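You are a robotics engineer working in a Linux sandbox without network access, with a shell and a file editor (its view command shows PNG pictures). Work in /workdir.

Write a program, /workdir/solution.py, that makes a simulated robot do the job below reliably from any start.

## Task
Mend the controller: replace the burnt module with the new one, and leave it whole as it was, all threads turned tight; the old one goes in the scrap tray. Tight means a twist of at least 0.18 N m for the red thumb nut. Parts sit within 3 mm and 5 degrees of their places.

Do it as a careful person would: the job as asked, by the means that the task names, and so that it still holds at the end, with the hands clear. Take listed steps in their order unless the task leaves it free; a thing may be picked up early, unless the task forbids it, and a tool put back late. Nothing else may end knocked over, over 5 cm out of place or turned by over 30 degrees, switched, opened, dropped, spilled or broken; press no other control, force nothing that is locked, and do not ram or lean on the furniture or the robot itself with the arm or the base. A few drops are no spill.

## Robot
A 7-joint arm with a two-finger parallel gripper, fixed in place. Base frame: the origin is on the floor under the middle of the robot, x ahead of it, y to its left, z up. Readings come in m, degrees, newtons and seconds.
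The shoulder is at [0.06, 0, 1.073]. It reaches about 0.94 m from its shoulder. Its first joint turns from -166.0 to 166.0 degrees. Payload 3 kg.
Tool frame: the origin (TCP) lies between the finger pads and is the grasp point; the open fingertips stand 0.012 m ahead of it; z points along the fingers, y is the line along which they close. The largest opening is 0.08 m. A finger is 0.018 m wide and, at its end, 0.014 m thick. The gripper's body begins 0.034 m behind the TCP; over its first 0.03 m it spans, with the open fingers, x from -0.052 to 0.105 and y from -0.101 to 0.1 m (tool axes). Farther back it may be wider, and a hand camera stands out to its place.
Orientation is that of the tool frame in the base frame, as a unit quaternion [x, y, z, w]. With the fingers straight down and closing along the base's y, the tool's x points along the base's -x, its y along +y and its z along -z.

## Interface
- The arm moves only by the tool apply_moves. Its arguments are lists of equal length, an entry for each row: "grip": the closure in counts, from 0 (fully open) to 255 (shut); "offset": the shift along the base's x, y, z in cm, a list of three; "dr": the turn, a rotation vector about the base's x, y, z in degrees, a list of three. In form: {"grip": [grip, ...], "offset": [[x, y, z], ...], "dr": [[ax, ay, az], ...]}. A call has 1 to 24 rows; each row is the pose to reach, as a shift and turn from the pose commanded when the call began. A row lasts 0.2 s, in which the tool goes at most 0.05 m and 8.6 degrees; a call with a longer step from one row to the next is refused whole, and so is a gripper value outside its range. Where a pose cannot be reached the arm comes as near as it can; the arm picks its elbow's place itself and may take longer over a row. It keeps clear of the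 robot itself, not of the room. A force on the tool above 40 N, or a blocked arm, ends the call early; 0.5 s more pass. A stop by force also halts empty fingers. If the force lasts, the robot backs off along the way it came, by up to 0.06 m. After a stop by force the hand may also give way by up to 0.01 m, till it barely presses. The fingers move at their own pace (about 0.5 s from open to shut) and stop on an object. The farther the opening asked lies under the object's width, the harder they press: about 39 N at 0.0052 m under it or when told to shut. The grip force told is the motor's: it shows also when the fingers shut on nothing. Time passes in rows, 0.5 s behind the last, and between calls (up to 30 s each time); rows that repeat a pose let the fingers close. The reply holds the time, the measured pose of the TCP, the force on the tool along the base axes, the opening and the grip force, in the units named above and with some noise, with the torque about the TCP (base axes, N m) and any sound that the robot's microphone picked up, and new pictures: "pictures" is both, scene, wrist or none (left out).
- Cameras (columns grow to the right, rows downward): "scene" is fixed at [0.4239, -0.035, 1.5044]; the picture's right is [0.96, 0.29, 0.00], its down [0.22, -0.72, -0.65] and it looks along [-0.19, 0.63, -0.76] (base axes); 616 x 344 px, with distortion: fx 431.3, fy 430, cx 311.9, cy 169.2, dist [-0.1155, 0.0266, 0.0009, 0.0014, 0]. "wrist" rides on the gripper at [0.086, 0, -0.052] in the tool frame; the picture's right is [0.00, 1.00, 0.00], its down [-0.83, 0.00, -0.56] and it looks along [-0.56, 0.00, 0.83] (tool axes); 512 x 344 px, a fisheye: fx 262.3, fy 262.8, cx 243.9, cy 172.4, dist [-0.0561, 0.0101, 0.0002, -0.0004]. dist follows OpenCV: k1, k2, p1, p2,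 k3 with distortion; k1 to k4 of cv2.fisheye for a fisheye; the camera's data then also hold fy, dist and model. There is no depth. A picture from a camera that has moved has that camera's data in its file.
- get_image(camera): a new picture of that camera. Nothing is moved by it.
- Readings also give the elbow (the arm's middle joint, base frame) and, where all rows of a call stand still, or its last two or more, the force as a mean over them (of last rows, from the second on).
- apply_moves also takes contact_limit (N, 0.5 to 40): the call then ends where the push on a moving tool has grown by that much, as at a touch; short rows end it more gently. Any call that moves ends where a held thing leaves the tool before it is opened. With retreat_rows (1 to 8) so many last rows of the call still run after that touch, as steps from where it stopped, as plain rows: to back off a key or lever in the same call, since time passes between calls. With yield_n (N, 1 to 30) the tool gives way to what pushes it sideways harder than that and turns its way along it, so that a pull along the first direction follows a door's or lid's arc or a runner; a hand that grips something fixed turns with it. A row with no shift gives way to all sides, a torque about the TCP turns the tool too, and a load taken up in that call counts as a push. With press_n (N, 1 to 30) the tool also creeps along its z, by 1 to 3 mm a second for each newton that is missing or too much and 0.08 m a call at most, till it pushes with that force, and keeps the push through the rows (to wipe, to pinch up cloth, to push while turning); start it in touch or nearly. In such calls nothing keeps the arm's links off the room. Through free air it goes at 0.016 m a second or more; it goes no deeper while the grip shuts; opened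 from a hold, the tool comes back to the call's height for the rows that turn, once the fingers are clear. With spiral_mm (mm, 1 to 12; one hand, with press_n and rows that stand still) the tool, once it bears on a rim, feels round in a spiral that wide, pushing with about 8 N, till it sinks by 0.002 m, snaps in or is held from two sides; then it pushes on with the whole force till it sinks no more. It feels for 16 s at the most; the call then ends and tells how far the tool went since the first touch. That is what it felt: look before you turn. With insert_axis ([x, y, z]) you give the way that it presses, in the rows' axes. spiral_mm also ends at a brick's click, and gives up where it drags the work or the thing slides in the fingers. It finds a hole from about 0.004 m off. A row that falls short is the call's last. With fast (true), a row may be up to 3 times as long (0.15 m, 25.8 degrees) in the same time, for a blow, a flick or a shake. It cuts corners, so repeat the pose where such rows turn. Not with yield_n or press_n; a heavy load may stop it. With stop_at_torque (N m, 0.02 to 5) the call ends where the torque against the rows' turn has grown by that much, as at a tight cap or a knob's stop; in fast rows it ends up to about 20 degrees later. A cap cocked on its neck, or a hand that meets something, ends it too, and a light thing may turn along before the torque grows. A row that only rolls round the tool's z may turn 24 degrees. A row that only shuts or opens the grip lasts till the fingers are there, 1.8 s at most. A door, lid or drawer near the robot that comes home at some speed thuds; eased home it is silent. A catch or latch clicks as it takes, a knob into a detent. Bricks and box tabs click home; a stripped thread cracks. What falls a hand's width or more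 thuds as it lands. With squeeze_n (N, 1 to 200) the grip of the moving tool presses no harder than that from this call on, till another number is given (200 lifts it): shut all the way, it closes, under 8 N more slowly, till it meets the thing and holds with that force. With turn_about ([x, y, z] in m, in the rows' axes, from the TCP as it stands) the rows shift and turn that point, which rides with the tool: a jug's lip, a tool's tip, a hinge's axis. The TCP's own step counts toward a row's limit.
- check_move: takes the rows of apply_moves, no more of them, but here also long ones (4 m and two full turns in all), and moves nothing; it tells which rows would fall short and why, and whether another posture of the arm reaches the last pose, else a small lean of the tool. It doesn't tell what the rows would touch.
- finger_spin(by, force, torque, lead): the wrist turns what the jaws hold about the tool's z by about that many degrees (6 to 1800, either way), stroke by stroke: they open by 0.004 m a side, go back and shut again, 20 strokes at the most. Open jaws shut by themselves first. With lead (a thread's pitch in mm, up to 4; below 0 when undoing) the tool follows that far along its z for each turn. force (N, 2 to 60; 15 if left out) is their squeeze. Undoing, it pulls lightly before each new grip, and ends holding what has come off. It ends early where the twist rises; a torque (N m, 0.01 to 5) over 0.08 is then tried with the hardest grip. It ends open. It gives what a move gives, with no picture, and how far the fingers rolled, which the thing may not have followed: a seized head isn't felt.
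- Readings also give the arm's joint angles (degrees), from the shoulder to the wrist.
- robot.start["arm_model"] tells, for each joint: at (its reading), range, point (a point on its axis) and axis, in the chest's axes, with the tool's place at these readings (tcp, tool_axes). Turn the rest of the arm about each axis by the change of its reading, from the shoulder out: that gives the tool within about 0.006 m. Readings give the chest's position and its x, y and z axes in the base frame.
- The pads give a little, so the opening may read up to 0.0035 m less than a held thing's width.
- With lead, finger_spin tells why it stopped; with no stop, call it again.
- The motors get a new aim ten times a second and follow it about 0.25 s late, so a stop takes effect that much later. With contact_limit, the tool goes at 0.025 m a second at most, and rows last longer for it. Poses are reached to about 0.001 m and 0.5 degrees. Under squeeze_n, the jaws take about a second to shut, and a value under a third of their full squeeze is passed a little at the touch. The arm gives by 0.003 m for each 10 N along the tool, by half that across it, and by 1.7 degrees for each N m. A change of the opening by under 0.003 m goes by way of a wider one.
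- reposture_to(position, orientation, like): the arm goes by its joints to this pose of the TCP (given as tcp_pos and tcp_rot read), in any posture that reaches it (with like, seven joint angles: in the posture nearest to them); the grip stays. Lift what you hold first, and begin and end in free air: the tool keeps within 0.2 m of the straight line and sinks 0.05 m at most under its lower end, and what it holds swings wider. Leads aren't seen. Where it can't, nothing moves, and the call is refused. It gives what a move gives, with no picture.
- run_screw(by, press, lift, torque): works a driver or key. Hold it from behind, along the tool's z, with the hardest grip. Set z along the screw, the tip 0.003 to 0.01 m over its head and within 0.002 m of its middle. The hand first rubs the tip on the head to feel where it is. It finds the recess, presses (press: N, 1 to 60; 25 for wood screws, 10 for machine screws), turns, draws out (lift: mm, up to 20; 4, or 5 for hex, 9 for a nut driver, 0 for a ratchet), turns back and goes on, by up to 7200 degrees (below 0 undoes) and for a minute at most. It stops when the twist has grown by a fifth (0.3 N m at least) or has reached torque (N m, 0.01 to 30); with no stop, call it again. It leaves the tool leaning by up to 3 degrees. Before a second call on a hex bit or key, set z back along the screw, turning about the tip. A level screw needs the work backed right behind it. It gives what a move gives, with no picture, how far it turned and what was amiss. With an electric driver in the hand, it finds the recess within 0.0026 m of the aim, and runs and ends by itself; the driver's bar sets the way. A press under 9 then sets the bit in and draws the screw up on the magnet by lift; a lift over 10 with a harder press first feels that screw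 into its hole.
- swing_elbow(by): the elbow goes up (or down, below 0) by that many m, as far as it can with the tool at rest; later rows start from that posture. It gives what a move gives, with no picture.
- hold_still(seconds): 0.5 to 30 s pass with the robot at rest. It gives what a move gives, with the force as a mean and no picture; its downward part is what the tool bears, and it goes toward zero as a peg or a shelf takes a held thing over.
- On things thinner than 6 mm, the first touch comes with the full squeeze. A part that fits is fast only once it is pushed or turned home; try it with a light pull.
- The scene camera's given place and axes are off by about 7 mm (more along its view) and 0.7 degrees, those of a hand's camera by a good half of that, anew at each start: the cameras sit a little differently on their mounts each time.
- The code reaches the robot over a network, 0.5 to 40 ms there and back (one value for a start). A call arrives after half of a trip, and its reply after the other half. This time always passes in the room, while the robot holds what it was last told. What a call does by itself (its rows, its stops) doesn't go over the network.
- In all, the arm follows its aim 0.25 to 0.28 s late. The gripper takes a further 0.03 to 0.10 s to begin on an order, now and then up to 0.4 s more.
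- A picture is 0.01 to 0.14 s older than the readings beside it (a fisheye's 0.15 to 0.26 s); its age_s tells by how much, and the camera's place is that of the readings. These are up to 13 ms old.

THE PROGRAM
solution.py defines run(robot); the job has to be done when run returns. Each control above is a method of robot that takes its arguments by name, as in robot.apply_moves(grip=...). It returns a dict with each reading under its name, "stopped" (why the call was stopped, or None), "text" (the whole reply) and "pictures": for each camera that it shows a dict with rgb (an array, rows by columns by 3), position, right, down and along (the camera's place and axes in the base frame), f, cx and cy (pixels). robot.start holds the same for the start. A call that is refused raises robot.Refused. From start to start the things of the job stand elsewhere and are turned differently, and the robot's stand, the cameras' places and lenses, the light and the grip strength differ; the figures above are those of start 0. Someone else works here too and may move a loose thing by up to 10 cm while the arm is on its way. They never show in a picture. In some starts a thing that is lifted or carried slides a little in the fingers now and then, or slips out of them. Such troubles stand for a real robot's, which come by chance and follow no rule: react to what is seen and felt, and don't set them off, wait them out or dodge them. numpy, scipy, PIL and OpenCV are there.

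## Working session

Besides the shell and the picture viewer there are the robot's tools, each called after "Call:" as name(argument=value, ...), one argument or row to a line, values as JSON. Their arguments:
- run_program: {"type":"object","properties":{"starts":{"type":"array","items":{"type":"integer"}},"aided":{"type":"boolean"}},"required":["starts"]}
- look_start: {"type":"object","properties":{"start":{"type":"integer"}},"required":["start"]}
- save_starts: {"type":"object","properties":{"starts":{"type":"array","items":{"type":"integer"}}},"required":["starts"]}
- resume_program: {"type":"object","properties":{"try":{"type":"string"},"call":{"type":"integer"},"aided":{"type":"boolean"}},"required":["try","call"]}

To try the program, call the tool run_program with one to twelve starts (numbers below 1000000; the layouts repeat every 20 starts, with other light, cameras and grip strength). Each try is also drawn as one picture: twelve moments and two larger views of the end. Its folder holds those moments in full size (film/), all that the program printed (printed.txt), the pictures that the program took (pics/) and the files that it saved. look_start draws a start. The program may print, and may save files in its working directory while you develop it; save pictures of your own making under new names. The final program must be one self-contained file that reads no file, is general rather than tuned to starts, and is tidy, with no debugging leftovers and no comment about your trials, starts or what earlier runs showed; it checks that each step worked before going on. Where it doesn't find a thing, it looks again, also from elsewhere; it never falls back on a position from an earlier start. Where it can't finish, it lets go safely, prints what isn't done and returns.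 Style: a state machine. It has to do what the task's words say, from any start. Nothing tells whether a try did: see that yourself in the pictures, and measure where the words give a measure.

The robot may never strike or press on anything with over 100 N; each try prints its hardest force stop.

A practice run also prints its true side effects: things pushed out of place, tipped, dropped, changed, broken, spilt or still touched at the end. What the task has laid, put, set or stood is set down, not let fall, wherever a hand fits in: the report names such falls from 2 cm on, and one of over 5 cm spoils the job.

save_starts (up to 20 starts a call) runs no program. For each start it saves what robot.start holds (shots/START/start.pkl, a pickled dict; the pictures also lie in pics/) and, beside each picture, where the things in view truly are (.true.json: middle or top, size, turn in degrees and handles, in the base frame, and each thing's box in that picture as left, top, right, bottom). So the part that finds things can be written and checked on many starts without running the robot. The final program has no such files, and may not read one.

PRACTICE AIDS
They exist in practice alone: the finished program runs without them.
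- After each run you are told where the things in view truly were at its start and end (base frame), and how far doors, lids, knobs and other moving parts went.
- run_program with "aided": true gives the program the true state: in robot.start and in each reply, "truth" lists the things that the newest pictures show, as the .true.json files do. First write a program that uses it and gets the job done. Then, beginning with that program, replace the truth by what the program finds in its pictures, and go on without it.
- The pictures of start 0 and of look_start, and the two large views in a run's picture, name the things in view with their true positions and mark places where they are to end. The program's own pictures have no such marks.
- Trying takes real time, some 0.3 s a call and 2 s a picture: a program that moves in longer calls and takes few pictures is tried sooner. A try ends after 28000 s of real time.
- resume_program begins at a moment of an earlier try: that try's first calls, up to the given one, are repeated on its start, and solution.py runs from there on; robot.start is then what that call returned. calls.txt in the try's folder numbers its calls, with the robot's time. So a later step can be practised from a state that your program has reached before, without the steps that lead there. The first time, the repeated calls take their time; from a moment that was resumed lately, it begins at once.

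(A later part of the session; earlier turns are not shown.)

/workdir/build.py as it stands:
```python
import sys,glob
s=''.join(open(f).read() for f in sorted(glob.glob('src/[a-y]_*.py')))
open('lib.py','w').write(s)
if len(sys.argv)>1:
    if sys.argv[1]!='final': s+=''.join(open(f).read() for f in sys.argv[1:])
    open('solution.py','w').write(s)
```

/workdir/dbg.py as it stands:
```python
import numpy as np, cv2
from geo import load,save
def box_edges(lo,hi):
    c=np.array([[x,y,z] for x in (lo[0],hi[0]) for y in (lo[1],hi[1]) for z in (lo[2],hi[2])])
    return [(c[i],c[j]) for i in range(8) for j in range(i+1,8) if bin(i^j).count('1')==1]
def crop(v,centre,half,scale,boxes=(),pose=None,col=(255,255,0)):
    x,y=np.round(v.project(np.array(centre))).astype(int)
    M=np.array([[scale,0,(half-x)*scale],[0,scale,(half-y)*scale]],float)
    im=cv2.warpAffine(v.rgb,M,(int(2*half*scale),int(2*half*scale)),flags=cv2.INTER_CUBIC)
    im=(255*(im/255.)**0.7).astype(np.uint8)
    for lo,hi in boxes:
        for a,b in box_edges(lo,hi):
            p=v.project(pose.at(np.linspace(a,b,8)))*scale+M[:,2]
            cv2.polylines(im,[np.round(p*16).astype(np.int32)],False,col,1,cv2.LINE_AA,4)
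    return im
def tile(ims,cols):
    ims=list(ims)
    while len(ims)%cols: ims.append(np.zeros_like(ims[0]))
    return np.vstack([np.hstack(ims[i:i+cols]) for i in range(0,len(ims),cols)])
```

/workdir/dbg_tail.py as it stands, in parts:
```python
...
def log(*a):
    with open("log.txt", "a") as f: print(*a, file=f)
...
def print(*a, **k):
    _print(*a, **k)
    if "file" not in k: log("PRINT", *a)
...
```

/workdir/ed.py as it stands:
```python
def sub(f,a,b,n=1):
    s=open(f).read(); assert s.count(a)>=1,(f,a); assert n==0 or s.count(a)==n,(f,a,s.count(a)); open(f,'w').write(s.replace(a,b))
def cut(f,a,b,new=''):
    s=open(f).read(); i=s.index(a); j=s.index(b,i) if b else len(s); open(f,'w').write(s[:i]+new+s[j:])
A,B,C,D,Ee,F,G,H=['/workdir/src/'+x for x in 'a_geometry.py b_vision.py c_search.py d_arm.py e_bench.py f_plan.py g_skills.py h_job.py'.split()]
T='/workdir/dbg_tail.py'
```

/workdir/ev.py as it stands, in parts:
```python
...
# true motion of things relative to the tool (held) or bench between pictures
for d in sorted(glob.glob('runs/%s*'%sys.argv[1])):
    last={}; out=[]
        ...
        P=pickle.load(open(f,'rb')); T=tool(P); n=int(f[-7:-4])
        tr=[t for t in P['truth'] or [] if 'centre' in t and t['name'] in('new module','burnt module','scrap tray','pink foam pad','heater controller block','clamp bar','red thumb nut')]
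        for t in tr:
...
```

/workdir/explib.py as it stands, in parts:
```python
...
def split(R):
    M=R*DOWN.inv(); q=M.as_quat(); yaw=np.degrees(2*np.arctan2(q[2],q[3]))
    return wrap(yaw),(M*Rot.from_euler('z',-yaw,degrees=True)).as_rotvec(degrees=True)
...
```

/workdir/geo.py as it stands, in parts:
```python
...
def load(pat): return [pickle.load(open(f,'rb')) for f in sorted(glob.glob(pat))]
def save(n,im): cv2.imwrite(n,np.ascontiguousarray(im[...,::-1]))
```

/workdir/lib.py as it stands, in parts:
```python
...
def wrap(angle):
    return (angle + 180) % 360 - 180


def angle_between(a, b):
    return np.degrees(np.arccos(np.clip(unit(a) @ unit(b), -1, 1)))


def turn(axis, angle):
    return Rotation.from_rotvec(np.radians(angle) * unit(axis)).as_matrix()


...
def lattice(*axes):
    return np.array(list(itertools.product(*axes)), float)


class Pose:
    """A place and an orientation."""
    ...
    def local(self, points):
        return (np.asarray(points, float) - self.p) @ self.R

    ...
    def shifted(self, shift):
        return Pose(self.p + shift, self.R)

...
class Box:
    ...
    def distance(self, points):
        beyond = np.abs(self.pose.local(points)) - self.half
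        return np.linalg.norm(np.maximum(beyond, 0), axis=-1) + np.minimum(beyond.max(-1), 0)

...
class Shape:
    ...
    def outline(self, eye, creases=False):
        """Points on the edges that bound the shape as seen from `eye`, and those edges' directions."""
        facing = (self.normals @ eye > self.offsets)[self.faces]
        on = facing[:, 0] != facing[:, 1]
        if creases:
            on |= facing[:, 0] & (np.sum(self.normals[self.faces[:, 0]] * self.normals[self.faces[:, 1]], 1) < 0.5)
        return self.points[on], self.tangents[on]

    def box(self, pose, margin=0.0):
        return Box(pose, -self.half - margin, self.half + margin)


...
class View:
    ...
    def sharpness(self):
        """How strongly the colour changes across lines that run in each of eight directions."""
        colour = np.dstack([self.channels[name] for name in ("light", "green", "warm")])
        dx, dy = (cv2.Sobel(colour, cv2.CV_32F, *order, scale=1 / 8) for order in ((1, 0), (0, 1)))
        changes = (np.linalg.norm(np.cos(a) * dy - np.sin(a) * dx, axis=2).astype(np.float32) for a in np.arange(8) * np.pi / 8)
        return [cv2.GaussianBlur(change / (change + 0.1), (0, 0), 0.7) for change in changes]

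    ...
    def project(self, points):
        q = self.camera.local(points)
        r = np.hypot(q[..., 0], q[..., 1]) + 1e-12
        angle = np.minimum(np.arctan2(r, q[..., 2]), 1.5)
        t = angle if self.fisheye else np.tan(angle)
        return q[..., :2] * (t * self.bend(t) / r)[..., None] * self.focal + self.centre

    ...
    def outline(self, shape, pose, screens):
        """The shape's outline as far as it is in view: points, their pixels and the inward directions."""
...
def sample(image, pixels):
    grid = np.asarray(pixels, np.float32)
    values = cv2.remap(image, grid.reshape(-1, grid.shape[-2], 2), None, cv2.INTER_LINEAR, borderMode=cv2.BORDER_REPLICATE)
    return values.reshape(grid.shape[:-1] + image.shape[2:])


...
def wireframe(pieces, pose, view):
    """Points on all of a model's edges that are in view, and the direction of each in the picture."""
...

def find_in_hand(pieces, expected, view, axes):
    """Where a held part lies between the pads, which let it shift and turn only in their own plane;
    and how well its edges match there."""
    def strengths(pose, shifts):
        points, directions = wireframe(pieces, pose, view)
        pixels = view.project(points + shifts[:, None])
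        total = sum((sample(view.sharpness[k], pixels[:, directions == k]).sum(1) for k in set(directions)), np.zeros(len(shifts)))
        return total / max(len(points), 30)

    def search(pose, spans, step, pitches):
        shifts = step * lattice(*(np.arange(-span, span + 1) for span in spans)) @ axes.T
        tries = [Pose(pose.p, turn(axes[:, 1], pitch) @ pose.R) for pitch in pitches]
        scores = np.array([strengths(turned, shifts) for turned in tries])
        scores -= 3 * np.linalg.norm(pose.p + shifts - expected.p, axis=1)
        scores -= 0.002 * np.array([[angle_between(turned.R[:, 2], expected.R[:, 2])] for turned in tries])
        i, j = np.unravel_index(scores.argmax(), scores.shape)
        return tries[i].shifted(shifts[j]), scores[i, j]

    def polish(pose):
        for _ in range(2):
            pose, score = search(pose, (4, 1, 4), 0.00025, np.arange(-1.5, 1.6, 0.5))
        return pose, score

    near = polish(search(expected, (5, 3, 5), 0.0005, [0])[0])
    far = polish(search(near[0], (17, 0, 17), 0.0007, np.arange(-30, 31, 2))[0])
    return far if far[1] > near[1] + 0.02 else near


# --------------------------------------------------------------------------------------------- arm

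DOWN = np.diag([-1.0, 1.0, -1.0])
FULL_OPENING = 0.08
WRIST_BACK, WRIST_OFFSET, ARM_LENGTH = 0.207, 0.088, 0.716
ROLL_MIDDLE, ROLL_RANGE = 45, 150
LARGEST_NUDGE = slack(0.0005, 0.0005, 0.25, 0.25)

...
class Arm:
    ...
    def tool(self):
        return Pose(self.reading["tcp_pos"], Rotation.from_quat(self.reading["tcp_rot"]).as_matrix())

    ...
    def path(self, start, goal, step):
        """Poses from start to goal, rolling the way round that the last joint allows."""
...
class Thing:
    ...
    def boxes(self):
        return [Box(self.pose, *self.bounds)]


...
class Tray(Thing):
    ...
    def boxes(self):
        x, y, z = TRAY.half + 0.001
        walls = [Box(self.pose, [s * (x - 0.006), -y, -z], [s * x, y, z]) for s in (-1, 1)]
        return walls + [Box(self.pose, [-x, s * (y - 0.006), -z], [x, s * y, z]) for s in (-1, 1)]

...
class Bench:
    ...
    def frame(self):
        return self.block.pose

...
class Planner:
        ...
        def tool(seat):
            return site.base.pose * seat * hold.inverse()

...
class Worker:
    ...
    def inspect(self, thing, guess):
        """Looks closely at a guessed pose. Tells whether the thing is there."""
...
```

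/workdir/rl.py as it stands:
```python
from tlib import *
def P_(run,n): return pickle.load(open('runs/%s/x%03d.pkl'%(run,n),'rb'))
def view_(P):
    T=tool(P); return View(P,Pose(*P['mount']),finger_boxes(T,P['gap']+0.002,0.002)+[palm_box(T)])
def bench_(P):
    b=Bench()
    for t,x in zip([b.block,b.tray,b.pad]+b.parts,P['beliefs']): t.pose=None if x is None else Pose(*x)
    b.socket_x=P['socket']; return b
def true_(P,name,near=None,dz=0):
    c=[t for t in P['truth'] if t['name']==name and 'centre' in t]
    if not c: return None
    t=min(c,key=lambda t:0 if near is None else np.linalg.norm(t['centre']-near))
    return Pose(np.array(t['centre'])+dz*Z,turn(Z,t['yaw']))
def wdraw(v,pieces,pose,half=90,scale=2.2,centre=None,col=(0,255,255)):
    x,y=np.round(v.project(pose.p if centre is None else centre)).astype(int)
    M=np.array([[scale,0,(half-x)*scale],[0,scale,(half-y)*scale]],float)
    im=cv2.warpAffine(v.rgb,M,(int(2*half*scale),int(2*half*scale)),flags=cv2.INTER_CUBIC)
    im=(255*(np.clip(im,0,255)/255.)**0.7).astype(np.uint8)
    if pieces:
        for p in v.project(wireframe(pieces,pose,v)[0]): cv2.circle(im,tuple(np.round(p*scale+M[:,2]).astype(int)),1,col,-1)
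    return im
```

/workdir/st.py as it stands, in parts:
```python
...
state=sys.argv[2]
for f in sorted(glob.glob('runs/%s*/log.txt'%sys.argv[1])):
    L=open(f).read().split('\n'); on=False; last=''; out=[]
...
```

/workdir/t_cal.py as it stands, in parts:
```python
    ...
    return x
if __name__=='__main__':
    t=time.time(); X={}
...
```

```bash
cd /workdir && cat > ih.py <<'EOF'
import glob,re
from rl import *
NAMES={"thumb nut": ("red thumb nut", 0.0029,Nut), "clamp bar": ("clamp bar", 0,Bar), "burnt module": ("burnt module", -0.0021,Module), "new module": ("new module", -0.0021,Module)}
def cases(pat='010'):
    for d in sorted(glob.glob('runs/%s*'%pat)):
        n=None; first=True
        for l in open(d+'/log.txt'):
            m=re.match(r'\s+pic (\d+)',l)
            if m: n=int(m.group(1))
            m=re.match(r'\s+in hand (\S+) shift \[(.*?)\] pitch (\S+) (.*?) at',l)
            if m: yield d[5:],n,m.group(4),float(m.group(1)),np.array(m.group(2).split(),float),float(m.group(3)),l
if __name__=='__main__':
    C=list(cases()); print(len(C))
    for c in C:
        if np.linalg.norm(c[4])>2.5 or abs(c[5])>2.6: print(c[0],c[1],re.sub(r'\s+',' ',c[6])[:190])
    for k in NAMES: print(k,np.percentile([c[3] for c in C if c[2]==k],[0,5,50,95]))
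EOF
python ih.py
```

```text
513
010_start1017 32  in hand 0.55 shift [-8.4 0.3 -8.9] pitch 22.5 thumb nut at [ 96.3 -28.8 25.3] yaw 137.4 tilt 22.5 ERR [-1.9 7. 10. ] dyaw -42.7 true tilt 2 
010_start1017 36  in hand 0.53 shift [ 8.9 -0. 8.9] pitch -21.5 thumb nut at [ 199.2 -170.8 -8.3] yaw 132.9 tilt 2.5 ERR [-0.4 -0.3 0.2] dyaw -45.1 true tilt 0 
010_start1017 38  in hand 0.60 shift [ 1.3 -1. -0.3] pitch -3.0 thumb nut at [ 197.4 -160.1 -28.8] yaw 42.6 tilt 3.6 ERR [-1.3 -0.1 0.8] dyaw -44.4 true tilt 3 
010_start1017 48  in hand 0.55 shift [-10.3 -0. -6. ] pitch 23.5 thumb nut at [ 96.6 -24.4 24. ] yaw 42.6 tilt 23.8 ERR [-1.6 8.7 6.8] dyaw -48.5 true tilt 0 
010_start1017 52  in hand 0.56 shift [10.6 0.2 6.4] pitch -20.5 thumb nut at [ 200.1 -172.5 -5.4] yaw 41.0 tilt 2.9 ERR [-1. -0.6 0.2] dyaw -23.0 true tilt 0 
010_start1017 95  in hand 0.57 shift [ 1.7 -1. 2. ] pitch 2.0 new module at [-0.2 1.1 46.1] yaw -0.2 tilt 0.3 ERR [-1. -0.2 -0.3] dyaw -0.4 true tilt 1 
010_start103 22  in hand 0.54 shift [-9.9 -1. -8.4] pitch 22.5 thumb nut at [-96.8 -26.4 24.8] yaw 107.2 tilt 23.4 ERR [1.1 7.6 9.8] dyaw -60.5 true tilt 0 
010_start103 28  in hand 0.54 shift [0.2 1.5 2.7] pitch 0.5 thumb nut at [ -41. -160.2 -1.3] yaw 114.5 tilt 22.1 ERR [-1.2 9.1 4.7] dyaw -60.3 true tilt 3 
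010_start103 29  in hand 0.55 shift [-2.5 -1.2 -5.8] pitch -2.5 thumb nut at [ -40. -158.6 -18.2] yaw 113.7 tilt 15.2 ERR [ 0.5 10.3 11.6] dyaw -61.2 true tilt 8 
010_start103 33  in hand 0.59 shift [ 2.5 -0.5 0.2] pitch 0.0 thumb nut at [ -42.6 -162.9 0.4] yaw 115.0 tilt 22.5 ERR [ 0.8 10. 9.4] dyaw -59.9 true tilt 1 
010_start103 35  in hand 0.51 shift [11.1 0.5 8.5] pitch -21.5 thumb nut at [ -39.9 -171. -31.5] yaw 113.1 tilt 1.2 ERR [0.6 0. 1.3] dyaw -61.7 true tilt 1 
010_start1120 121  in hand 0.50 shift [-7.6 0.5 5.6] pitch 34.5 thumb nut at [91.8 6. 40. ] yaw 53.1 tilt 5.1 ERR [-7.2 6.5 -0.8] dyaw -99.1 true tilt 0 
010_start1120 122  in hand 0.71 shift [ 3.1 0.5 -1.7] pitch 6.0 thumb nut at [92.3 3.2 65.9] yaw 53.4 tilt 1.6 ERR [-4.9 3.4 0.1] dyaw -99.8 true tilt 7 
010_start1120 141  in hand 0.61 shift [ 0. -0.2 0.3] pitch 3.0 thumb nut at [-80.3 -0.7 64.1] yaw -134.3 tilt 3.0 ERR [ 0.1 -0.7 0.1] dyaw 100.5 true tilt 6 
010_start1120 142  in hand 0.59 shift [1.3 1. 0.3] pitch 10.0 thumb nut at [97.4 -3.5 83.5] yaw -59.6 tilt 10.3 ERR [ 0.5 0.1 -0.3] dyaw 113.2 true tilt 12 
010_start1221 31  in hand 0.57 shift [-8.2 -1.3 -8.6] pitch 25.0 thumb nut at [ 98.4 -27.4 25.8] yaw 138.3 tilt 24.8 ERR [ 0.5 7.3 11.1] dyaw -45.0 true tilt 0 
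010_start1221 35  in hand 0.58 shift [8.9 0. 8.5] pitch -23.5 thumb nut at [ 201.1 -189.5 -6. ] yaw 131.6 tilt 1.4 ERR [ 1.2 -0.5 2. ] dyaw -47.5 true tilt 1 
010_start1221 43  in hand 0.63 shift [ 1.2 -1.2 -2.2] pitch -0.0 thumb nut at [ 201.9 -182. -31.9] yaw 46.6 tilt 0.2 ERR [ 0.7 -1.3 3.2] dyaw -43.8 true tilt 1 
010_start306 22  in hand 0.53 shift [-10.3 0.5 -8.2] pitch 21.5 thumb nut at [-97. -25.9 24.6] yaw 122.7 tilt 22.1 ERR [0.6 8.4 8.3] dyaw -45.2 true tilt 0 
010_start306 26  in hand 0.56 shift [9.4 0.2 7.8] pitch -20.0 thumb nut at [ 178.6 -169.8 -6.8] yaw 130.6 tilt 1.8 ERR [-0.7 -0.3 0.7] dyaw -47.5 true tilt 0 
010_start407 64  in hand 0.45 shift [-12.5 -0. -1.2] pitch 25.5 new module at [ 0.1 11.9 25.2] yaw -0.0 tilt 25.9 ERR [ 1. 15.3 0.1] dyaw 0.0 true tilt 0 
010_start407 76  in hand 0.50 shift [-6.3 -0. 6.3] pitch -0.5 new module at [ 181.5 -151.8 -4.4] yaw -0.2 tilt 3.3 ERR [ 0.1 20.1 5.7] dyaw -0.1 true tilt 23 
010_start407 81  in hand 0.52 shift [-2.7 -0. 1. ] pitch 0.0 new module at [ 180.2 -156.6 -0.9] yaw -0.0 tilt 3.7 ERR [ 0.3 22.4 6.1] dyaw 0.0 true tilt 22 
010_start407 86  in hand 0.47 shift [ 3. -0.3 4.5] pitch 2.5 new module at [ 179.3 -161.3 -7.3] yaw -0.0 tilt 6.0 ERR [-0. 21.1 4.7] dyaw -0.0 true tilt 19 
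010_start407 88  in hand 0.49 shift [ 0.8 -0. 2.9] pitch 11.0 new module at [ 180.3 -160.2 -24.9] yaw -0.0 tilt 17.1 ERR [ 0.3 21.5 2. ] dyaw 0.0 true tilt 19 
010_start508 79  in hand 0.43 shift [-2.5 0.7 1.2] pitch 0.0 new module at [-0.7 2.6 22.9] yaw 0.2 tilt 0.4 ERR [-0.6 1.9 -1.6] dyaw -0.6 true tilt 0 
010_start508 80  in hand 0.46 shift [-5.8 0.5 -0.5] pitch 12.0 new module at [-1.5 6. 24.7] yaw 0.2 tilt 12.4 ERR [-1.1 8.8 -0.8] dyaw -0.6 true tilt 0 
010_start508 81  in hand 0.45 shift [-12.6 0. 2.6] pitch 14.0 new module at [-1.2 12.7 23.6] yaw 0.1 tilt 14.7 ERR [-1.1 21.6 0.2] dyaw -0.7 true tilt 12 
010_start508 82  in hand 0.48 shift [0.2 0. 2.4] pitch 9.5 new module at [-1.1 3.3 25.6] yaw -0.1 tilt 12.7 ERR [-1. 22.7 2.2] dyaw -0.8 true tilt 23 
010_start609 30  in hand 0.66 shift [1.5 0.8 2. ] pitch 1.5 thumb nut at [98.1 -0.4 52.7] yaw -3.5 tilt 1.5 ERR [-0.7 1.4 0.2] dyaw -59.2 true tilt 0 
010_start609 33  in hand 0.59 shift [-10.5 -0.7 -7.4] pitch 23.5 thumb nut at [ 96.7 -26.3 25.6] yaw 122.5 tilt 25.0 ERR [-0.2 8.3 8.4] dyaw -56.6 true tilt 0 
010_start609 40  in hand 0.51 shift [11.3 0. 10.2] pitch -22.0 thumb nut at [ -20.3 -172.2 -31.7] yaw 116.4 tilt 1.7 ERR [-0.2 -0.6 -0.1] dyaw -40.5 true tilt 0 
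010_start712 19  in hand 0.63 shift [2. 0. 1.8] pitch 0.0 thumb nut at [-99.4 0.3 53. ] yaw -1.4 tilt 0.0 ERR [-0.9 1.4 0.1] dyaw -16.5 true tilt 0 
010_start712 78  in hand 0.46 shift [-9.4 -0.5 0.9] pitch 13.0 new module at [-0. 8.8 22.7] yaw 0.1 tilt 12.0 ERR [-0.2 9.8 -1.3] dyaw 0.1 true tilt 0 
010_start712 79  in hand 0.51 shift [ 4.5 0.3 -0. ] pitch -1.5 new module at [ 0.3 -2.1 36.5] yaw -0.1 tilt 2.8 ERR [-0.4 5.7 -1.4] dyaw 0.1 true tilt 1 
010_start712 80  in hand 0.56 shift [ 4.5 -0. -3.3] pitch 3.0 new module at [ 0.8 -4. 36.5] yaw -0.0 tilt 1.8 ERR [0.2 0.3 0.6] dyaw 0.1 true tilt 3 
010_start916 34  in hand 0.57 shift [-7.4 0. -9.3] pitch 23.5 thumb nut at [ 97.2 -28.6 26.9] yaw 152.7 tilt 25.9 ERR [-1.4 7.4 9.4] dyaw -25.0 true tilt 0 
010_start916 38  in hand 0.54 shift [ 8.4 -0.5 9.2] pitch -23.0 thumb nut at [ 161.1 -170.6 -7.4] yaw 148.9 tilt 2.2 ERR [-0.2 -0.6 -0.2] dyaw -27.0 true tilt 1 
010_start916 88  in hand 0.41 shift [-3.9 0.5 0.4] pitch 6.0 new module at [-1.1 3.6 22.6] yaw 0.1 tilt 6.7 ERR [-1. 4.1 -0.1] dyaw 0.5 true tilt 1 
thumb nut [0.5  0.51 0.61 0.67]
clamp bar [0.5  0.52 0.56 0.61]
burnt module [0.35 0.39 0.55 0.58]
new module [0.34 0.42 0.55 0.61]
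```

```bash
cd /workdir && cat > w1.py <<'EOF'
from ih import *
ims=[]
for run,ns in (('010_start1017',(30,31,32)),('010_start508',(76,78,79)),('010_start712',(75,77,78)),('010_start407',(62,63,64))):
    for n in ns:
        P=P_(run,n); v=view_(P); T=tool(P)
        ims.append(wdraw(v,None,T,half=100,scale=1.6))
save('v/a.png',tile(ims,6))
EOF
python w1.py; python - <<'EOF'
import inspect,sys
sys.path.insert(0,'/workdir')
from dbg import tile
from geo import save
print(inspect.getsource(tile),inspect.getsource(save))
EOF
```

```text
def tile(ims,cols):
    ims=list(ims)
    while len(ims)%cols: ims.append(np.zeros_like(ims[0]))
    return np.vstack([np.hstack(ims[i:i+cols]) for i in range(0,len(ims),cols)])
 def save(n,im): cv2.imwrite(n,np.ascontiguousarray(im[...,::-1]))
```

View /workdir/v/a.png

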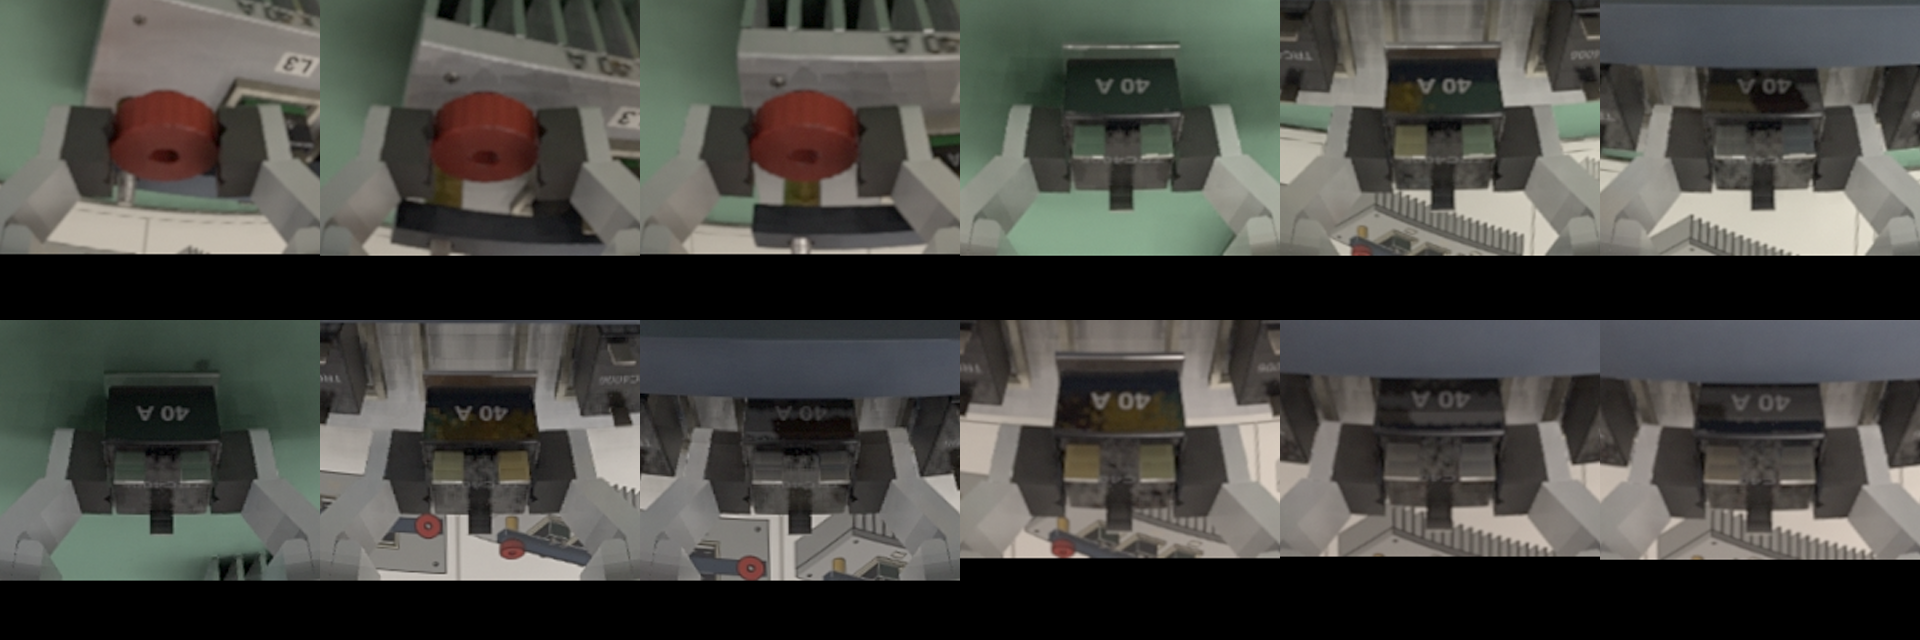

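```bash
cd /workdir && python - <<'EOF'
from ed import *
cut(C,'def find_in_hand(',None,'''def find_in_hand(pieces, expected, view, axes):
    """Where a held part lies between the pads, which let it shift and turn only in their own plane;
    and how well its edges and its colour match there."""
    body = pieces[0][0]

    def strengths(pose, shifts):
        points, directions = wireframe(pieces, pose, view)
        pixels = view.project(points + shifts[:, None])
        edges = sum((sample(view.sharpness[k], pixels[:, directions == k]).sum(1) for k in set(directions)), np.zeros(len(shifts)))
        rim, _, inward = view.outline(body, pose, ())
        if len(rim) < 3:
            return np.zeros(len(shifts))
        pixels, image = view.project(rim + shifts[:, None]), view.image(body)
        contrast = np.clip(sample(image, pixels + 3 * inward) - sample(image, pixels - 3 * inward), -0.3, 0.3)
        return edges / max(len(points), 30) + LAMBDA * contrast.sum(1) / max(len(rim), 15)

    def search(pose, spans, step, pitches):
        shifts = step * lattice(*(np.arange(-span, span + 1) for span in spans)) @ axes.T
        tries = [Pose(pose.p, turn(axes[:, 1], pitch) @ pose.R) for pitch in pitches]
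        scores = np.array([strengths(turned, shifts) for turned in tries])
        scores -= 3 * np.linalg.norm(pose.p + shifts - expected.p, axis=1)
        scores -= 0.002 * np.array([[angle_between(turned.R[:, 2], expected.R[:, 2])] for turned in tries])
        i, j = np.unravel_index(scores.argmax(), scores.shape)
        return tries[i].shifted(shifts[j]), scores[i, j]

    def polish(pose):
        for _ in range(2):
            pose, score = search(pose, (4, 1, 4), 0.00025, np.arange(-1.5, 1.6, 0.5))
        return pose, score

    near = polish(search(expected, (2, 3, 2), 0.0005, [0])[0])
    far = polish(search(near[0], (17, 0, 17), 0.0007, np.arange(-30, 31, 2))[0])
    return near, far
LAMBDA=0.5
''')
EOF
python build.py
cat > w2.py <<'EOF'
from ih import *
import lib,sys
from multiprocessing import Pool
def job(a):
    (run,n,name,*_),lam,disp=a
    lib.LAMBDA=lam
    P=P_(run,n); v=view_(P); T=tool(P); b=bench_(P); tn,dz,cls=NAMES[name]
    c=[t for t in P['truth'] if t['name']==tn and 'centre' in t]
    if not c: return None
    t=min(c,key=lambda t:np.linalg.norm(t['centre']-T.p))
    if t.get('tilt',0)>1.5: return None
    part=min([p for p in b.parts if p.name==name],key=lambda p:np.linalg.norm(p.pose.p-T.p))
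    yaw=t['yaw']
    if abs(wrap(yaw-part.pose.yaw))>90: yaw+=180
    true=Pose(np.array(t['centre'])+dz*Z,turn(Z,yaw))
    v.screens+=b.boxes(part)
    rng=np.random.default_rng(n); exp=true
    if disp:
        a=rng.uniform(0,6.28); r=rng.uniform(.003,.008)
        exp=Pose(true.p+T.R@[r*np.cos(a),0,r*np.sin(a)],turn(T.R[:,1],rng.uniform(-12,12))@true.R)
    near,far=find_in_hand(cls.detail,exp,v,T.R)
    e=lambda p:np.r_[(p.p-true.p)@T.R*1e3,angle_between(p.R[:,2],Z)]
    h=min(box.distance(true.p) for box in b.boxes(part))
    return run,n,name,b.frame.local(true.p)[2]*1e3,near[1],far[1],e(near[0]),e(far[0])
if __name__=='__main__':
    C=list(cases())[::int(sys.argv[1])]
    out={}
    with Pool(2) as p:
        for lam in eval(sys.argv[2]):
            for disp in (0,1):
                R=[r for r in p.map(job,[(c,lam,disp) for c in C]) if r]; out[lam,disp]=R
                for k in NAMES:
                    S=[r for r in R if r[2]==k]
                    bad=[r for r in S if np.linalg.norm(r[7][[0,2]])>2.2 or r[7][3]>4]
                    g=np.array([r[5]-r[4] for r in S])
                    print(lam,disp,k,len(S),'far wrong',len(bad),'gain of wrong',np.sort([r[5]-r[4] for r in bad])[::-1][:5],'gain pct',np.percentile(g,[2,10,50,98]),'score',np.percentile([r[5] for r in S],[0,50]))
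    pickle.dump(out,open('w2.pkl','wb'))
EOF
time python w2.py 2 "(0,0.5,1.0)"
```

```text
Still running in the background as job /tmp/bash_jobs.1000/32176bc6adde (pid 3749).
```

```bash
cat /tmp/bash_jobs.1000/32176bc6adde/stdout /tmp/bash_jobs.1000/32176bc6adde/stderr
```

```text
0 0 thumb nut 127 far wrong 11 gain of wrong [0.04 0.04 0.02 0.01 0.  ] gain pct [0.   0.   0.   0.02] score [0.5  0.61]
0 0 clamp bar 48 far wrong 1 gain of wrong [0.] gain pct [-0. -0.  0.  0.] score [0.48 0.55]
0 0 burnt module 26 far wrong 1 gain of wrong [0.] gain pct [-0.  0.  0.  0.] score [0.53 0.56]
0 0 new module 36 far wrong 1 gain of wrong [-0.] gain pct [-0.  0.  0.  0.] score [0.48 0.57]
0 1 thumb nut 127 far wrong 33 gain of wrong [0.34 0.33 0.3  0.26 0.21] gain pct [0.   0.   0.11 0.35] score [0.47 0.59]
0 1 clamp bar 48 far wrong 11 gain of wrong [0.15 0.11 0.1  0.09 0.09] gain pct [-0.    0.03  0.11  0.23] score [0.34 0.52]
0 1 burnt module 26 far wrong 3 gain of wrong [0.24 0.17 0.05] gain pct [0.   0.01 0.07 0.21] score [0.5  0.54]
0 1 new module 36 far wrong 3 gain of wrong [0.07 0.07 0.03] gain pct [0.   0.02 0.05 0.16] score [0.46 0.55]
0.5 0 thumb nut 127 far wrong 5 gain of wrong [0. 0. 0. 0. 0.] gain pct [-0.  0.  0.  0.] score [0.65 0.76]
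0.5 0 clamp bar 48 far wrong 1 gain of wrong [-0.] gain pct [-0. -0.  0.  0.] score [0.54 0.66]
0.5 0 burnt module 26 far wrong 3 gain of wrong [ 0.01 -0.   -0.  ] gain pct [-0. -0.  0.  0.] score [0.56 0.58]
0.5 0 new module 36 far wrong 3 gain of wrong [ 0.09  0.06 -0.  ] gain pct [-0.    0.    0.    0.07] score [0.52 0.61]
0.5 1 thumb nut 127 far wrong 25 gain of wrong [0.44 0.31 0.2  0.09 0.09] gain pct [0.   0.   0.07 0.45] score [0.61 0.74]
0.5 1 clamp bar 48 far wrong 7 gain of wrong [0.28 0.23 0.17 0.15 0.1 ] gain pct [-0.    0.03  0.15  0.28] score [0.42 0.62]
0.5 1 burnt module 26 far wrong 9 gain of wrong [0.19 0.19 0.18 0.11 0.09] gain pct [0.   0.01 0.07 0.21] score [0.49 0.56]
0.5 1 new module 36 far wrong 8 gain of wrong [0.15 0.13 0.11 0.08 0.08] gain pct [0.   0.01 0.07 0.2 ] score [0.49 0.58]
1.0 0 thumb nut 127 far wrong 6 gain of wrong [0. 0. 0. 0. 0.] gain pct [0. 0. 0. 0.] score [0.8  0.91]
1.0 0 clamp bar 48 far wrong 1 gain of wrong [-0.] gain pct [-0. -0.  0.  0.] score [0.56 0.77]
1.0 0 burnt module 26 far wrong 12 gain of wrong [0.04 0.03 0.02 0.01 0.  ] gain pct [-0.   -0.    0.    0.03] score [0.58 0.61]
1.0 0 new module 36 far wrong 8 gain of wrong [0.25 0.15 0.04 0.01 0.  ] gain pct [-0.    0.    0.    0.18] score [0.52 0.66]
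1.0 1 thumb nut 127 far wrong 28 gain of wrong [0.54 0.4  0.39 0.29 0.13] gain pct [0.   0.   0.05 0.54] score [0.71 0.89]
1.0 1 clamp bar 48 far wrong 10 gain of wrong [0.36 0.24 0.24 0.2  0.14] gain pct [-0.    0.05  0.15  0.36] score [0.47 0.74]
1.0 1 burnt module 26 far wrong 19 gain of wrong [0.24 0.22 0.21 0.21 0.18] gain pct [0.   0.01 0.07 0.23] score [0.5  0.59]
1.0 1 new module 36 far wrong 11 gain of wrong [0.31 0.22 0.2  0.1  0.1 ] gain pct [0.   0.   0.09 0.28] score [0.48 0.65]

real	11m42.591s
user	20m31.560s
sys	1m14.205s
```

```bash
cd /workdir && cat > w3.py <<'EOF'
from ih import *
out=pickle.load(open('w2.pkl','rb'))
for k,lam in (('thumb nut',0.5),('clamp bar',0.5),('new module',0),('burnt module',0)):
    for disp in (0,1):
        S=[r for r in out[lam,disp] if r[2]==k]
        bad=[r for r in S if np.linalg.norm(r[7][[0,2]])>2.2 or r[7][3]>4]
        print(k,disp)
        for r in bad[:14]: print('   ',r[0][9:],r[1],'z %.0f'%r[3],'%.2f %.2f'%r[4:6],r[6].round(1),r[7].round(1))
EOF
python w3.py
```

```text
thumb nut 0
    1221 21 z 37 0.77 0.77 [ 0.3 -0.8 -2.5  0.5] [ 0.7 -0.8 -2.8  0. ]
    1221 30 z 39 0.80 0.80 [ 0.5 -0.5 -2.2  0.5] [ 0.5 -0.5 -2.2  0.5]
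    1221 44 z -11 0.80 0.80 [-0.3 -1.3 -2.5  0. ] [-0.3 -1.3 -2.5  0. ]
    1221 46 z 16 0.71 0.71 [ 0.2 -0.5 -2.2  0. ] [ 0.2 -0.5 -2.2  0. ]
    1221 97 z 78 0.81 0.81 [ 0.2 -1.5 -2.2  0.5] [ 0.2 -1.5 -2.2  0.5]
thumb nut 1
    1017 21 z 39 0.72 0.73 [ 3.7  1.  -2.9  3. ] [ 2.9  1.  -2.4  3. ]
    1017 28 z 52 0.72 0.72 [ 5.2 -0.2 -3.5  4.9] [ 3.9 -0.3 -2.7  3.9]
    103 21 z 41 0.74 0.75 [ 2.9 -0.5 -2.9  4. ] [ 1.3 -0.7 -2.   3. ]
    103 42 z 53 0.45 0.76 [-0.2  1.5 -6.1 11.1] [ 2.2  1.  -1.   2.1]
    103 118 z 81 0.70 0.77 [ 4.  -0.5 -3.   2.3] [ 1.9 -0.5 -1.6  2.2]
    1120 93 z 56 0.72 0.72 [ 2.9  0.5 -1.5  1.5] [ 2.2  0.5 -1.   1. ]
    1221 21 z 37 0.76 0.77 [ 2.7 -0.8 -3.9  2. ] [ 2.2 -0.8 -3.7  1.5]
    1221 28 z 51 0.79 0.79 [ 2.9 -0.  -3.7  3.4] [ 1.7  0.  -3.   2.9]
    1221 44 z -11 0.35 0.79 [ 3.1 -1.2  2.   5.3] [-0.5 -1.2 -2.4  0.8]
    1221 46 z 16 0.70 0.70 [-0.2 -0.5 -2.2  2.5] [ 0.7 -0.5 -2.6  0.5]
    1221 97 z 78 0.80 0.81 [ 0.6 -1.5 -2.6  0.5] [ 0.4 -1.5 -2.3  0.5]
    1221 109 z 79 0.70 0.79 [-3.9 -0.8  0.8  3. ] [ 1.5 -0.8 -2.7  1. ]
    204 98 z 36 0.63 0.72 [ 3.8  0.2 -3.5  7.3] [ 1.6  0.  -2.1  0.8]
    204 100 z 57 0.76 0.80 [ 2.8  0.5 -2.4  2.1] [ 2.   0.5 -1.9  0.9]
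clamp bar 0
    103 60 z 25 0.55 0.54 [-0.5  0.3 -2.8  1.5] [-0.5  0.3 -3.5  2. ]
clamp bar 1
    103 60 z 25 0.27 0.42 [-2.7  1.3 -0.2  8.2] [-0.9  0.8 -4.   4.2]
    103 64 z 27 0.43 0.51 [ 3.5  0.5 -2.7  7.4] [-0.6  1.  -2.5  4.9]
    204 91 z 51 0.38 0.54 [ 0.9 -0.7  4.4  5.7] [ 0.7 -0.2  2.9  2.7]
    306 55 z 26 0.51 0.55 [ 2.1  1.  -6.9  5.3] [ 0.   1.  -5.9  4.3]
    407 40 z 25 0.32 0.55 [-0.6  1.5 -3.9 11.6] [ 0.6  1.  -2.8  1.4]
    815 40 z 28 0.34 0.62 [-3.1 -1.  -7.2 11.6] [ 0.2 -0.5  3.   1.1]
    916 55 z 26 0.43 0.54 [ 1.1 -0.2 -5.4  3.8] [-1.  -0.2 -2.2  1.8]
new module 0
    1221 78 z 45 0.63 0.63 [-0.2 -1.3 -2.5  0. ] [-0.2 -1.3 -2.5  0. ]
new module 1
    1221 76 z -34 0.50 0.57 [ 3.5 -1.3 -4.4  1.4] [ 0.7 -1.3 -2.1  0.4]
    1221 78 z 45 0.54 0.61 [-5.6 -1.3  0.7  1.1] [-0.3 -1.3 -2.5  0.4]
    407 63 z 23 0.43 0.46 [-6.7  0.  -2.2 10.3] [ 0.1 -0.2 -3.   7.8]
burnt module 0
    1221 67 z -1 0.57 0.57 [ 0.3 -2.  -2.2  0.5] [ 0.3 -2.  -2.2  1. ]
burnt module 1
    1221 65 z 11 0.41 0.58 [ 2.8 -1.   2.6  3.5] [ 0.7 -1.  -2.3  1. ]
    508 51 z 14 0.52 0.57 [ 2.2  0.8 -0.1  2.9] [ 3.7  0.7 -1.1  0.1]
    712 50 z 13 0.34 0.59 [-0.3 -0.5 -8.   0.4] [ 2.2 -0.  -1.4  0.4]
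```

```bash
cd /workdir && grep -h "contact_limit': 12" runs/010*/log.txt | grep -i stop | cut -c1-260 | head -12; echo; grep -h "contact_limit': 12" runs/010*/log.txt | wc -l; python st.py 010 START_NUT | cut -c1-420 | head -30
```

```text
      apply t=1236 [100.6  -2.7  53.1] yaw 47.5 lean 29.5 F [1.4, -3.6, -7.6] gap 24.1/41 q7 -67 {'contact_limit': 12} stopped in row 5: the force on the tool changed by as much as was asked; the commanded pose now lies on the row's line, as far along as the t
      apply t=1305 [-81.7  -0.8  52.1] yaw -80.9 lean 0.3 F [-1.8, 1.7, -7.3] gap 24.6/41 q7 86 {'contact_limit': 12} stopped in row 6: the force on the tool changed by as much as was asked; the commanded pose now lies on the row's line, as far along as the to

109
010_start1017 t812 [-98. 0.2 55.2] stop | t813 [-98. 0.1 55.1] stop | SPIRAL t819 [-97.4 -0.8 52.1] [-0.0005, -0.0011, -0.0028] | REL z=46.5 ERR [-0.1 -0. -0.1]
010_start1017 t1042 [98.1 0.4 55.5] stop | t1043 [98.1 0.4 55.4] stop | SPIRAL t1048 [99.1 -0.6 52.2] [-0.0003, -0.0013, -0.0028] | REL z=47.3 ERR [-0.1 0.8 0.8]
010_start103 t820 [-98.7 0.4 51.1] stop | REL z=46.6 ERR [0.1 1.3 0.1]
010_start103 t1079 [97.7 -0.8 50.5] stop | REL z=46.3 ERR [ 0.2 0.7 -0.1]
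010_start1120 t745 [-97.3 0.1 55.3] stop | t747 [-98.1 0. 54.9] stop | SPIRAL t753 [-97.6 -1.5 52.4] [-0.0005, -0.001, 0.0001] | REL z=47.5 ERR [-0.3 -0.5 0.6]
010_start1120 t964 [98. 0.5 55.2] stop | t965 [98. 0.5 55.1] stop | SPIRAL t983 [100.5 -6.7 52.4] [-0.0033, -0.0064, -0.0019] | REL z=46.6 ERR [-0.1 -0.5 -0.4]
010_start1120 he thumb nut slipped out of the fingers.
010_start1120 he controller is no longer where it was.
010_start1221 t737 [-99. -1. 51.7] stop | REL z=47. ERR [-0.2 0.4 1.7]
010_start1221 t951 [98.1 0.6 55.5] stop | t952 [98.1 0.4 55.3] stop | SPIRAL t958 [97.4 -0.8 51.8] [-0.0012, -0.0005, -0.003] | REL z=46.6 ERR [ 0.3 -0.8 1.3]
010_start204 t779 [-97.9 -0.6 51.5] stop | REL z=47.1 ERR [-0.2 -0.3 0.5]
010_start204 is time: something is in the hand's way.
010_start204 is time: something is in the hand's way.
010_start204 is time: something is in the hand's way.
010_start204 is time: something is in the hand's way.
010_start204 is time: something is in the hand's way.
010_start204 is time: something is in the hand's way.
010_start204 is time: something is in the hand's way.
010_start306 t787 [-97.9 -0.8 54.8] stop | t788 [-97.6 -0.8 53.9] stop | SPIRAL t795 [-96.9 -0.9 52.3] [0.0002, -0.0008, 0.0] | REL z=47.5 ERR [ 0.5 -0.4 0.6]
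010_start306 t1054 [98.7 -0.4 51.9] stop | REL z=46.8 ERR [ 0.5 0.4 -0. ]
010_start407 t822 [-97.2 0.2 54.6] stop | t824 [-97.2 0.1 54.5] stop | SPIRAL t830 [-98.4 -1.3 50.8] [-0.0018, -0.0004, -0.0035] | REL z=46.4 ERR [-0.2 -0.9 0.2]
010_start407 t1035 [97.9 -1.4 52.] stop | REL z=47. ERR [-0.4 -0.5 0.7]
010_start508 t852 [-98.6 0.9 54.1] stop | t854 [-98.5 0.9 53.9] stop | SPIRAL t860 [-97.7 -0.7 50.9] [0.0005, -0.0018, -0.0027] | REL z=46. ERR [-0. 0.7 -1.4]
010_start508 t1165 [97.8 0.6 53.6] stop | t1167 [98.5 0.4 51.] stop | REL z=45.9 ERR [ 0.4 0.5 -1.6]
010_start609 t806 [-98.2 0. 52.9] stop | REL z=47.3 ERR [-0.5 0.6 -0.3]
010_start609 t1030 [97.7 0.3 56.2] stop | t1031 [97.8 0.2 56.2] stop | SPIRAL t1037 [98. -1.1 52.7] [-0.0015, -0.0005, -0.003] | REL z=47.1 ERR [ 0.3 1.1 -0.6]
010_start815 t690 [-97.8 -1. 51.9] stop | REL z=46.7 ERR [ 0.2 -0.8 -0.6]
010_start815 t934 [98.5 0. 52.4] stop | REL z=47.3 ERR [ 0.2 -0.5 -0. ]
010_start916 t778 [-98.5 0.6 53.5] stop | t779 [-98.4 0.6 53.4] stop | SPIRAL t785 [-98. -0.4 50.8] [-0.0004, -0.0011, -0.0025] | REL z=46.4 ERR [-0.4 0.6 -0.7]
010_start916 t991 [97.8 -0.2 54.6] stop | t992 [98.3 -0.4 54.2] stop | SPIRAL t1008 [100. -7. 51.5] [-0.0035, -0.0053, -0.0001] | REL z=46.9 ERR [-0.5 -0.4 -0.1]
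```

```bash
cd /workdir && python st.py 010 FIT_MODULE | cut -c1-460 | head -20; grep -n "finge" runs/010_start1221/log.txt | cut -c1-330
```

```text
010_start1017 t728 [-0.6 -0.2 31.4] stop | t729 [-0.5 1.2 29.6] stop | REL z=13.3 ERR [-0.9 0.1 1.2]
010_start103 t726 [-0.7 -1.4 23.1] stop | REL z=12.4 ERR [-0.3 -0.7 0.2]
010_start1120 t656 [-0.4 3.2 27.9] stop | REL z=12. ERR [-0.2 0.8 -0.5]
010_start1221 t652 [-1.1 0.3 25.8] stop | REL z=11.9 ERR [0.6 1.1 0.8]
010_start204 t639 [-259.3 20.1 -23.9] stop | REL z=-32.6 ERR [ 0.2 -0.7 0. ]
010_start204 t689 [0.1 0.2 25.] stop | t690 [0.1 0.2 25.] stop | SPIRAL t697 [-1.7 -1.6 20.8] [-0.0018, -0.0018, -0.0039] | REL z=12.3 ERR [-0.3 -0.9 -0.2]
010_start306 t696 [-0.2 0.4 30.2] stop | t697 [-0. 0.4 30.2] stop | SPIRAL t705 [1.3 -0.3 26.7] [0.0002, -0.0015, -0.0033] | REL z=12.1 ERR [ 1. -0.1 -0.5]
010_start407 is time: something is in the hand's way.
010_start407 is time: something is in the hand's way.
010_start407 is time: something is in the hand's way.
010_start407 is time: something is in the hand's way.
010_start407 t688 [179.6 -187.4 -10.9] stop | REL z=-25.7 ERR [-0.3 18.2 7.2]
010_start407 t736 [-0.5 0.8 23.] stop | t737 [-0. 0.8 22.9] stop | SPIRAL t744 [0.8 -0.6 19.6] [-0.0001, -0.0014, -0.003] | REL z=12.5 ERR [-0.1 -1. 0.5]
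010_start508 t608 [-259.3 -0.2 -24.5] stop | REL z=-33. ERR [ 0.7 0.4 -1.6]
010_start508 t659 [0.3 -20.2 30.4] stop | SPIRAL t677 [3.9 -18.1 31.4] [0.0032, 0.0017, 0.0007] | w module did not go down into its place.
010_start508 t697 [-260. -23.4 -17.5] stop | REL z=-25.4 ERR [-0.2 17.3 6.3]
010_start508 t759 [-0.7 -0.3 20.4] stop | REL z=12.1 ERR [-0.3 0.6 -1.1]
010_start609 t717 [-0.1 -0.1 21.1] stop | REL z=11.3 ERR [-0.1 1.5 -2.1]
010_start712 t623 [145. -161.2 -21.1] stop | REL z=-32.2 ERR [-1.2 -0.3 -0.2]
010_start712 t674 [-0.2 -2.4 20.3] stop | t675 [-0.2 -2.4 20.3] stop | SPIRAL t680 [-0.8 -2.3 20.2] [-0.0005, 0.0004, 0.0] | REL z=14.5 ERR [-0.6 0.6 1.6]
75:      finge t=139 [-99.7   0.2  48.7] yaw -129.8 lean 0.2 F [0.2, -0.1, -0.2] gap 39.0/0 q7 -187 {'by': -1800, 'lead': -1.0, 'force': 20} fingers rolled: -950.0 | strokes: 6
76:      finge t=211 [-99.5  -0.5  51.7] yaw -130.2 lean 0.5 F [0.9, -0.6, 0.0] gap 39.0/0 q7 -187 {'by': -1800, 'lead': -1.0, 'force': 20} fingers rolled: -900.0 | strokes: 6
77:      finge t=241 [-98.8  -0.1  57.4] yaw -130.6 lean 0.5 F [0.1, -0.1, -0.4] gap 24.8/19 q7 -187 {'by': -1800, 'lead': -1.0, 'force': 20} fingers rolled: -360.0 | strokes: 3 | stopped: it has come off its thread and is still held
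124:      finge t=342 [97.7 -0.5 48. ] yaw -130.5 lean 0.3 F [-1.1, 1.1, 0.2] gap 39.0/0 q7 -196 {'by': -1800, 'lead': -1.0, 'force': 20} fingers rolled: -950.0 | strokes: 6
125:      finge t=415 [98.1 -0.7 51.4] yaw -130.3 lean 0.4 F [0.0, 0.5, 0.8] gap 39.0/0 q7 -196 {'by': -1800, 'lead': -1.0, 'force': 20} fingers rolled: -900.0 | strokes: 6
126:      finge t=446 [98.5 -1.4 57.4] yaw -130.3 lean 0.5 F [-0.6, 0.1, -0.4] gap 24.8/19 q7 -196 {'by': -1800, 'lead': -1.0, 'force': 20} fingers rolled: -360.0 | strokes: 3 | stopped: it has come off its thread and is still held
499:      finge t=817 [-99.1   0.3  51. ] yaw -90.3 lean 0.6 F [-0.4, -0.8, 1.5] gap 38.4/0 q7 113 {'by': 1800, 'lead': 1.0, 'force': 20, 'torque': 0.27} fingers rolled: 990.0 | strokes: 7
500:      finge t=876 [-98.5   0.6  47.9] yaw -80.7 lean 0.5 F [0.5, 0.5, -0.6] gap 38.3/0 q7 104 {'by': 1800, 'lead': 1.0, 'force': 20, 'torque': 0.27} fingers rolled: 890.0 | strokes: 6
501:      finge t=918 [-99.4   0.4  48. ] yaw 33.0 lean 0.9 F [-0.5, 0.0, 1.1] gap 38.1/0 q7 -1 {'by': 1800, 'lead': 1.0, 'force': 20, 'torque': 0.27} fingers rolled: 286.0 | strokes: 5 | stopped: the twist at the wrist rose to the torque asked for
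572:      finge t=1036 [97.3 -0.4 50.2] yaw -110.6 lean 0.4 F [1.2, 0.1, 0.1] gap 38.7/0 q7 116 {'by': 1800, 'lead': 1.0, 'force': 20, 'torque': 0.27} fingers rolled: 1010.0 | strokes: 7
573:      finge t=1096 [98.1 -0.9 47.7] yaw -111.1 lean 1.3 F [0.0, 0.0, 0.1] gap 38.9/0 q7 116 {'by': 1800, 'lead': 1.0, 'force': 20, 'torque': 0.27} fingers rolled: 900.0 | strokes: 6
574:      finge t=1130 [98.1 -0.7 46.9] yaw 15.3 lean 0.8 F [0.0, -0.3, 0.6] gap 39.3/0 q7 3 {'by': 1800, 'lead': 1.0, 'force': 20, 'torque': 0.27} fingers rolled: 260.0 | strokes: 4 | stopped: the twist at the wrist rose to the torque asked for
```

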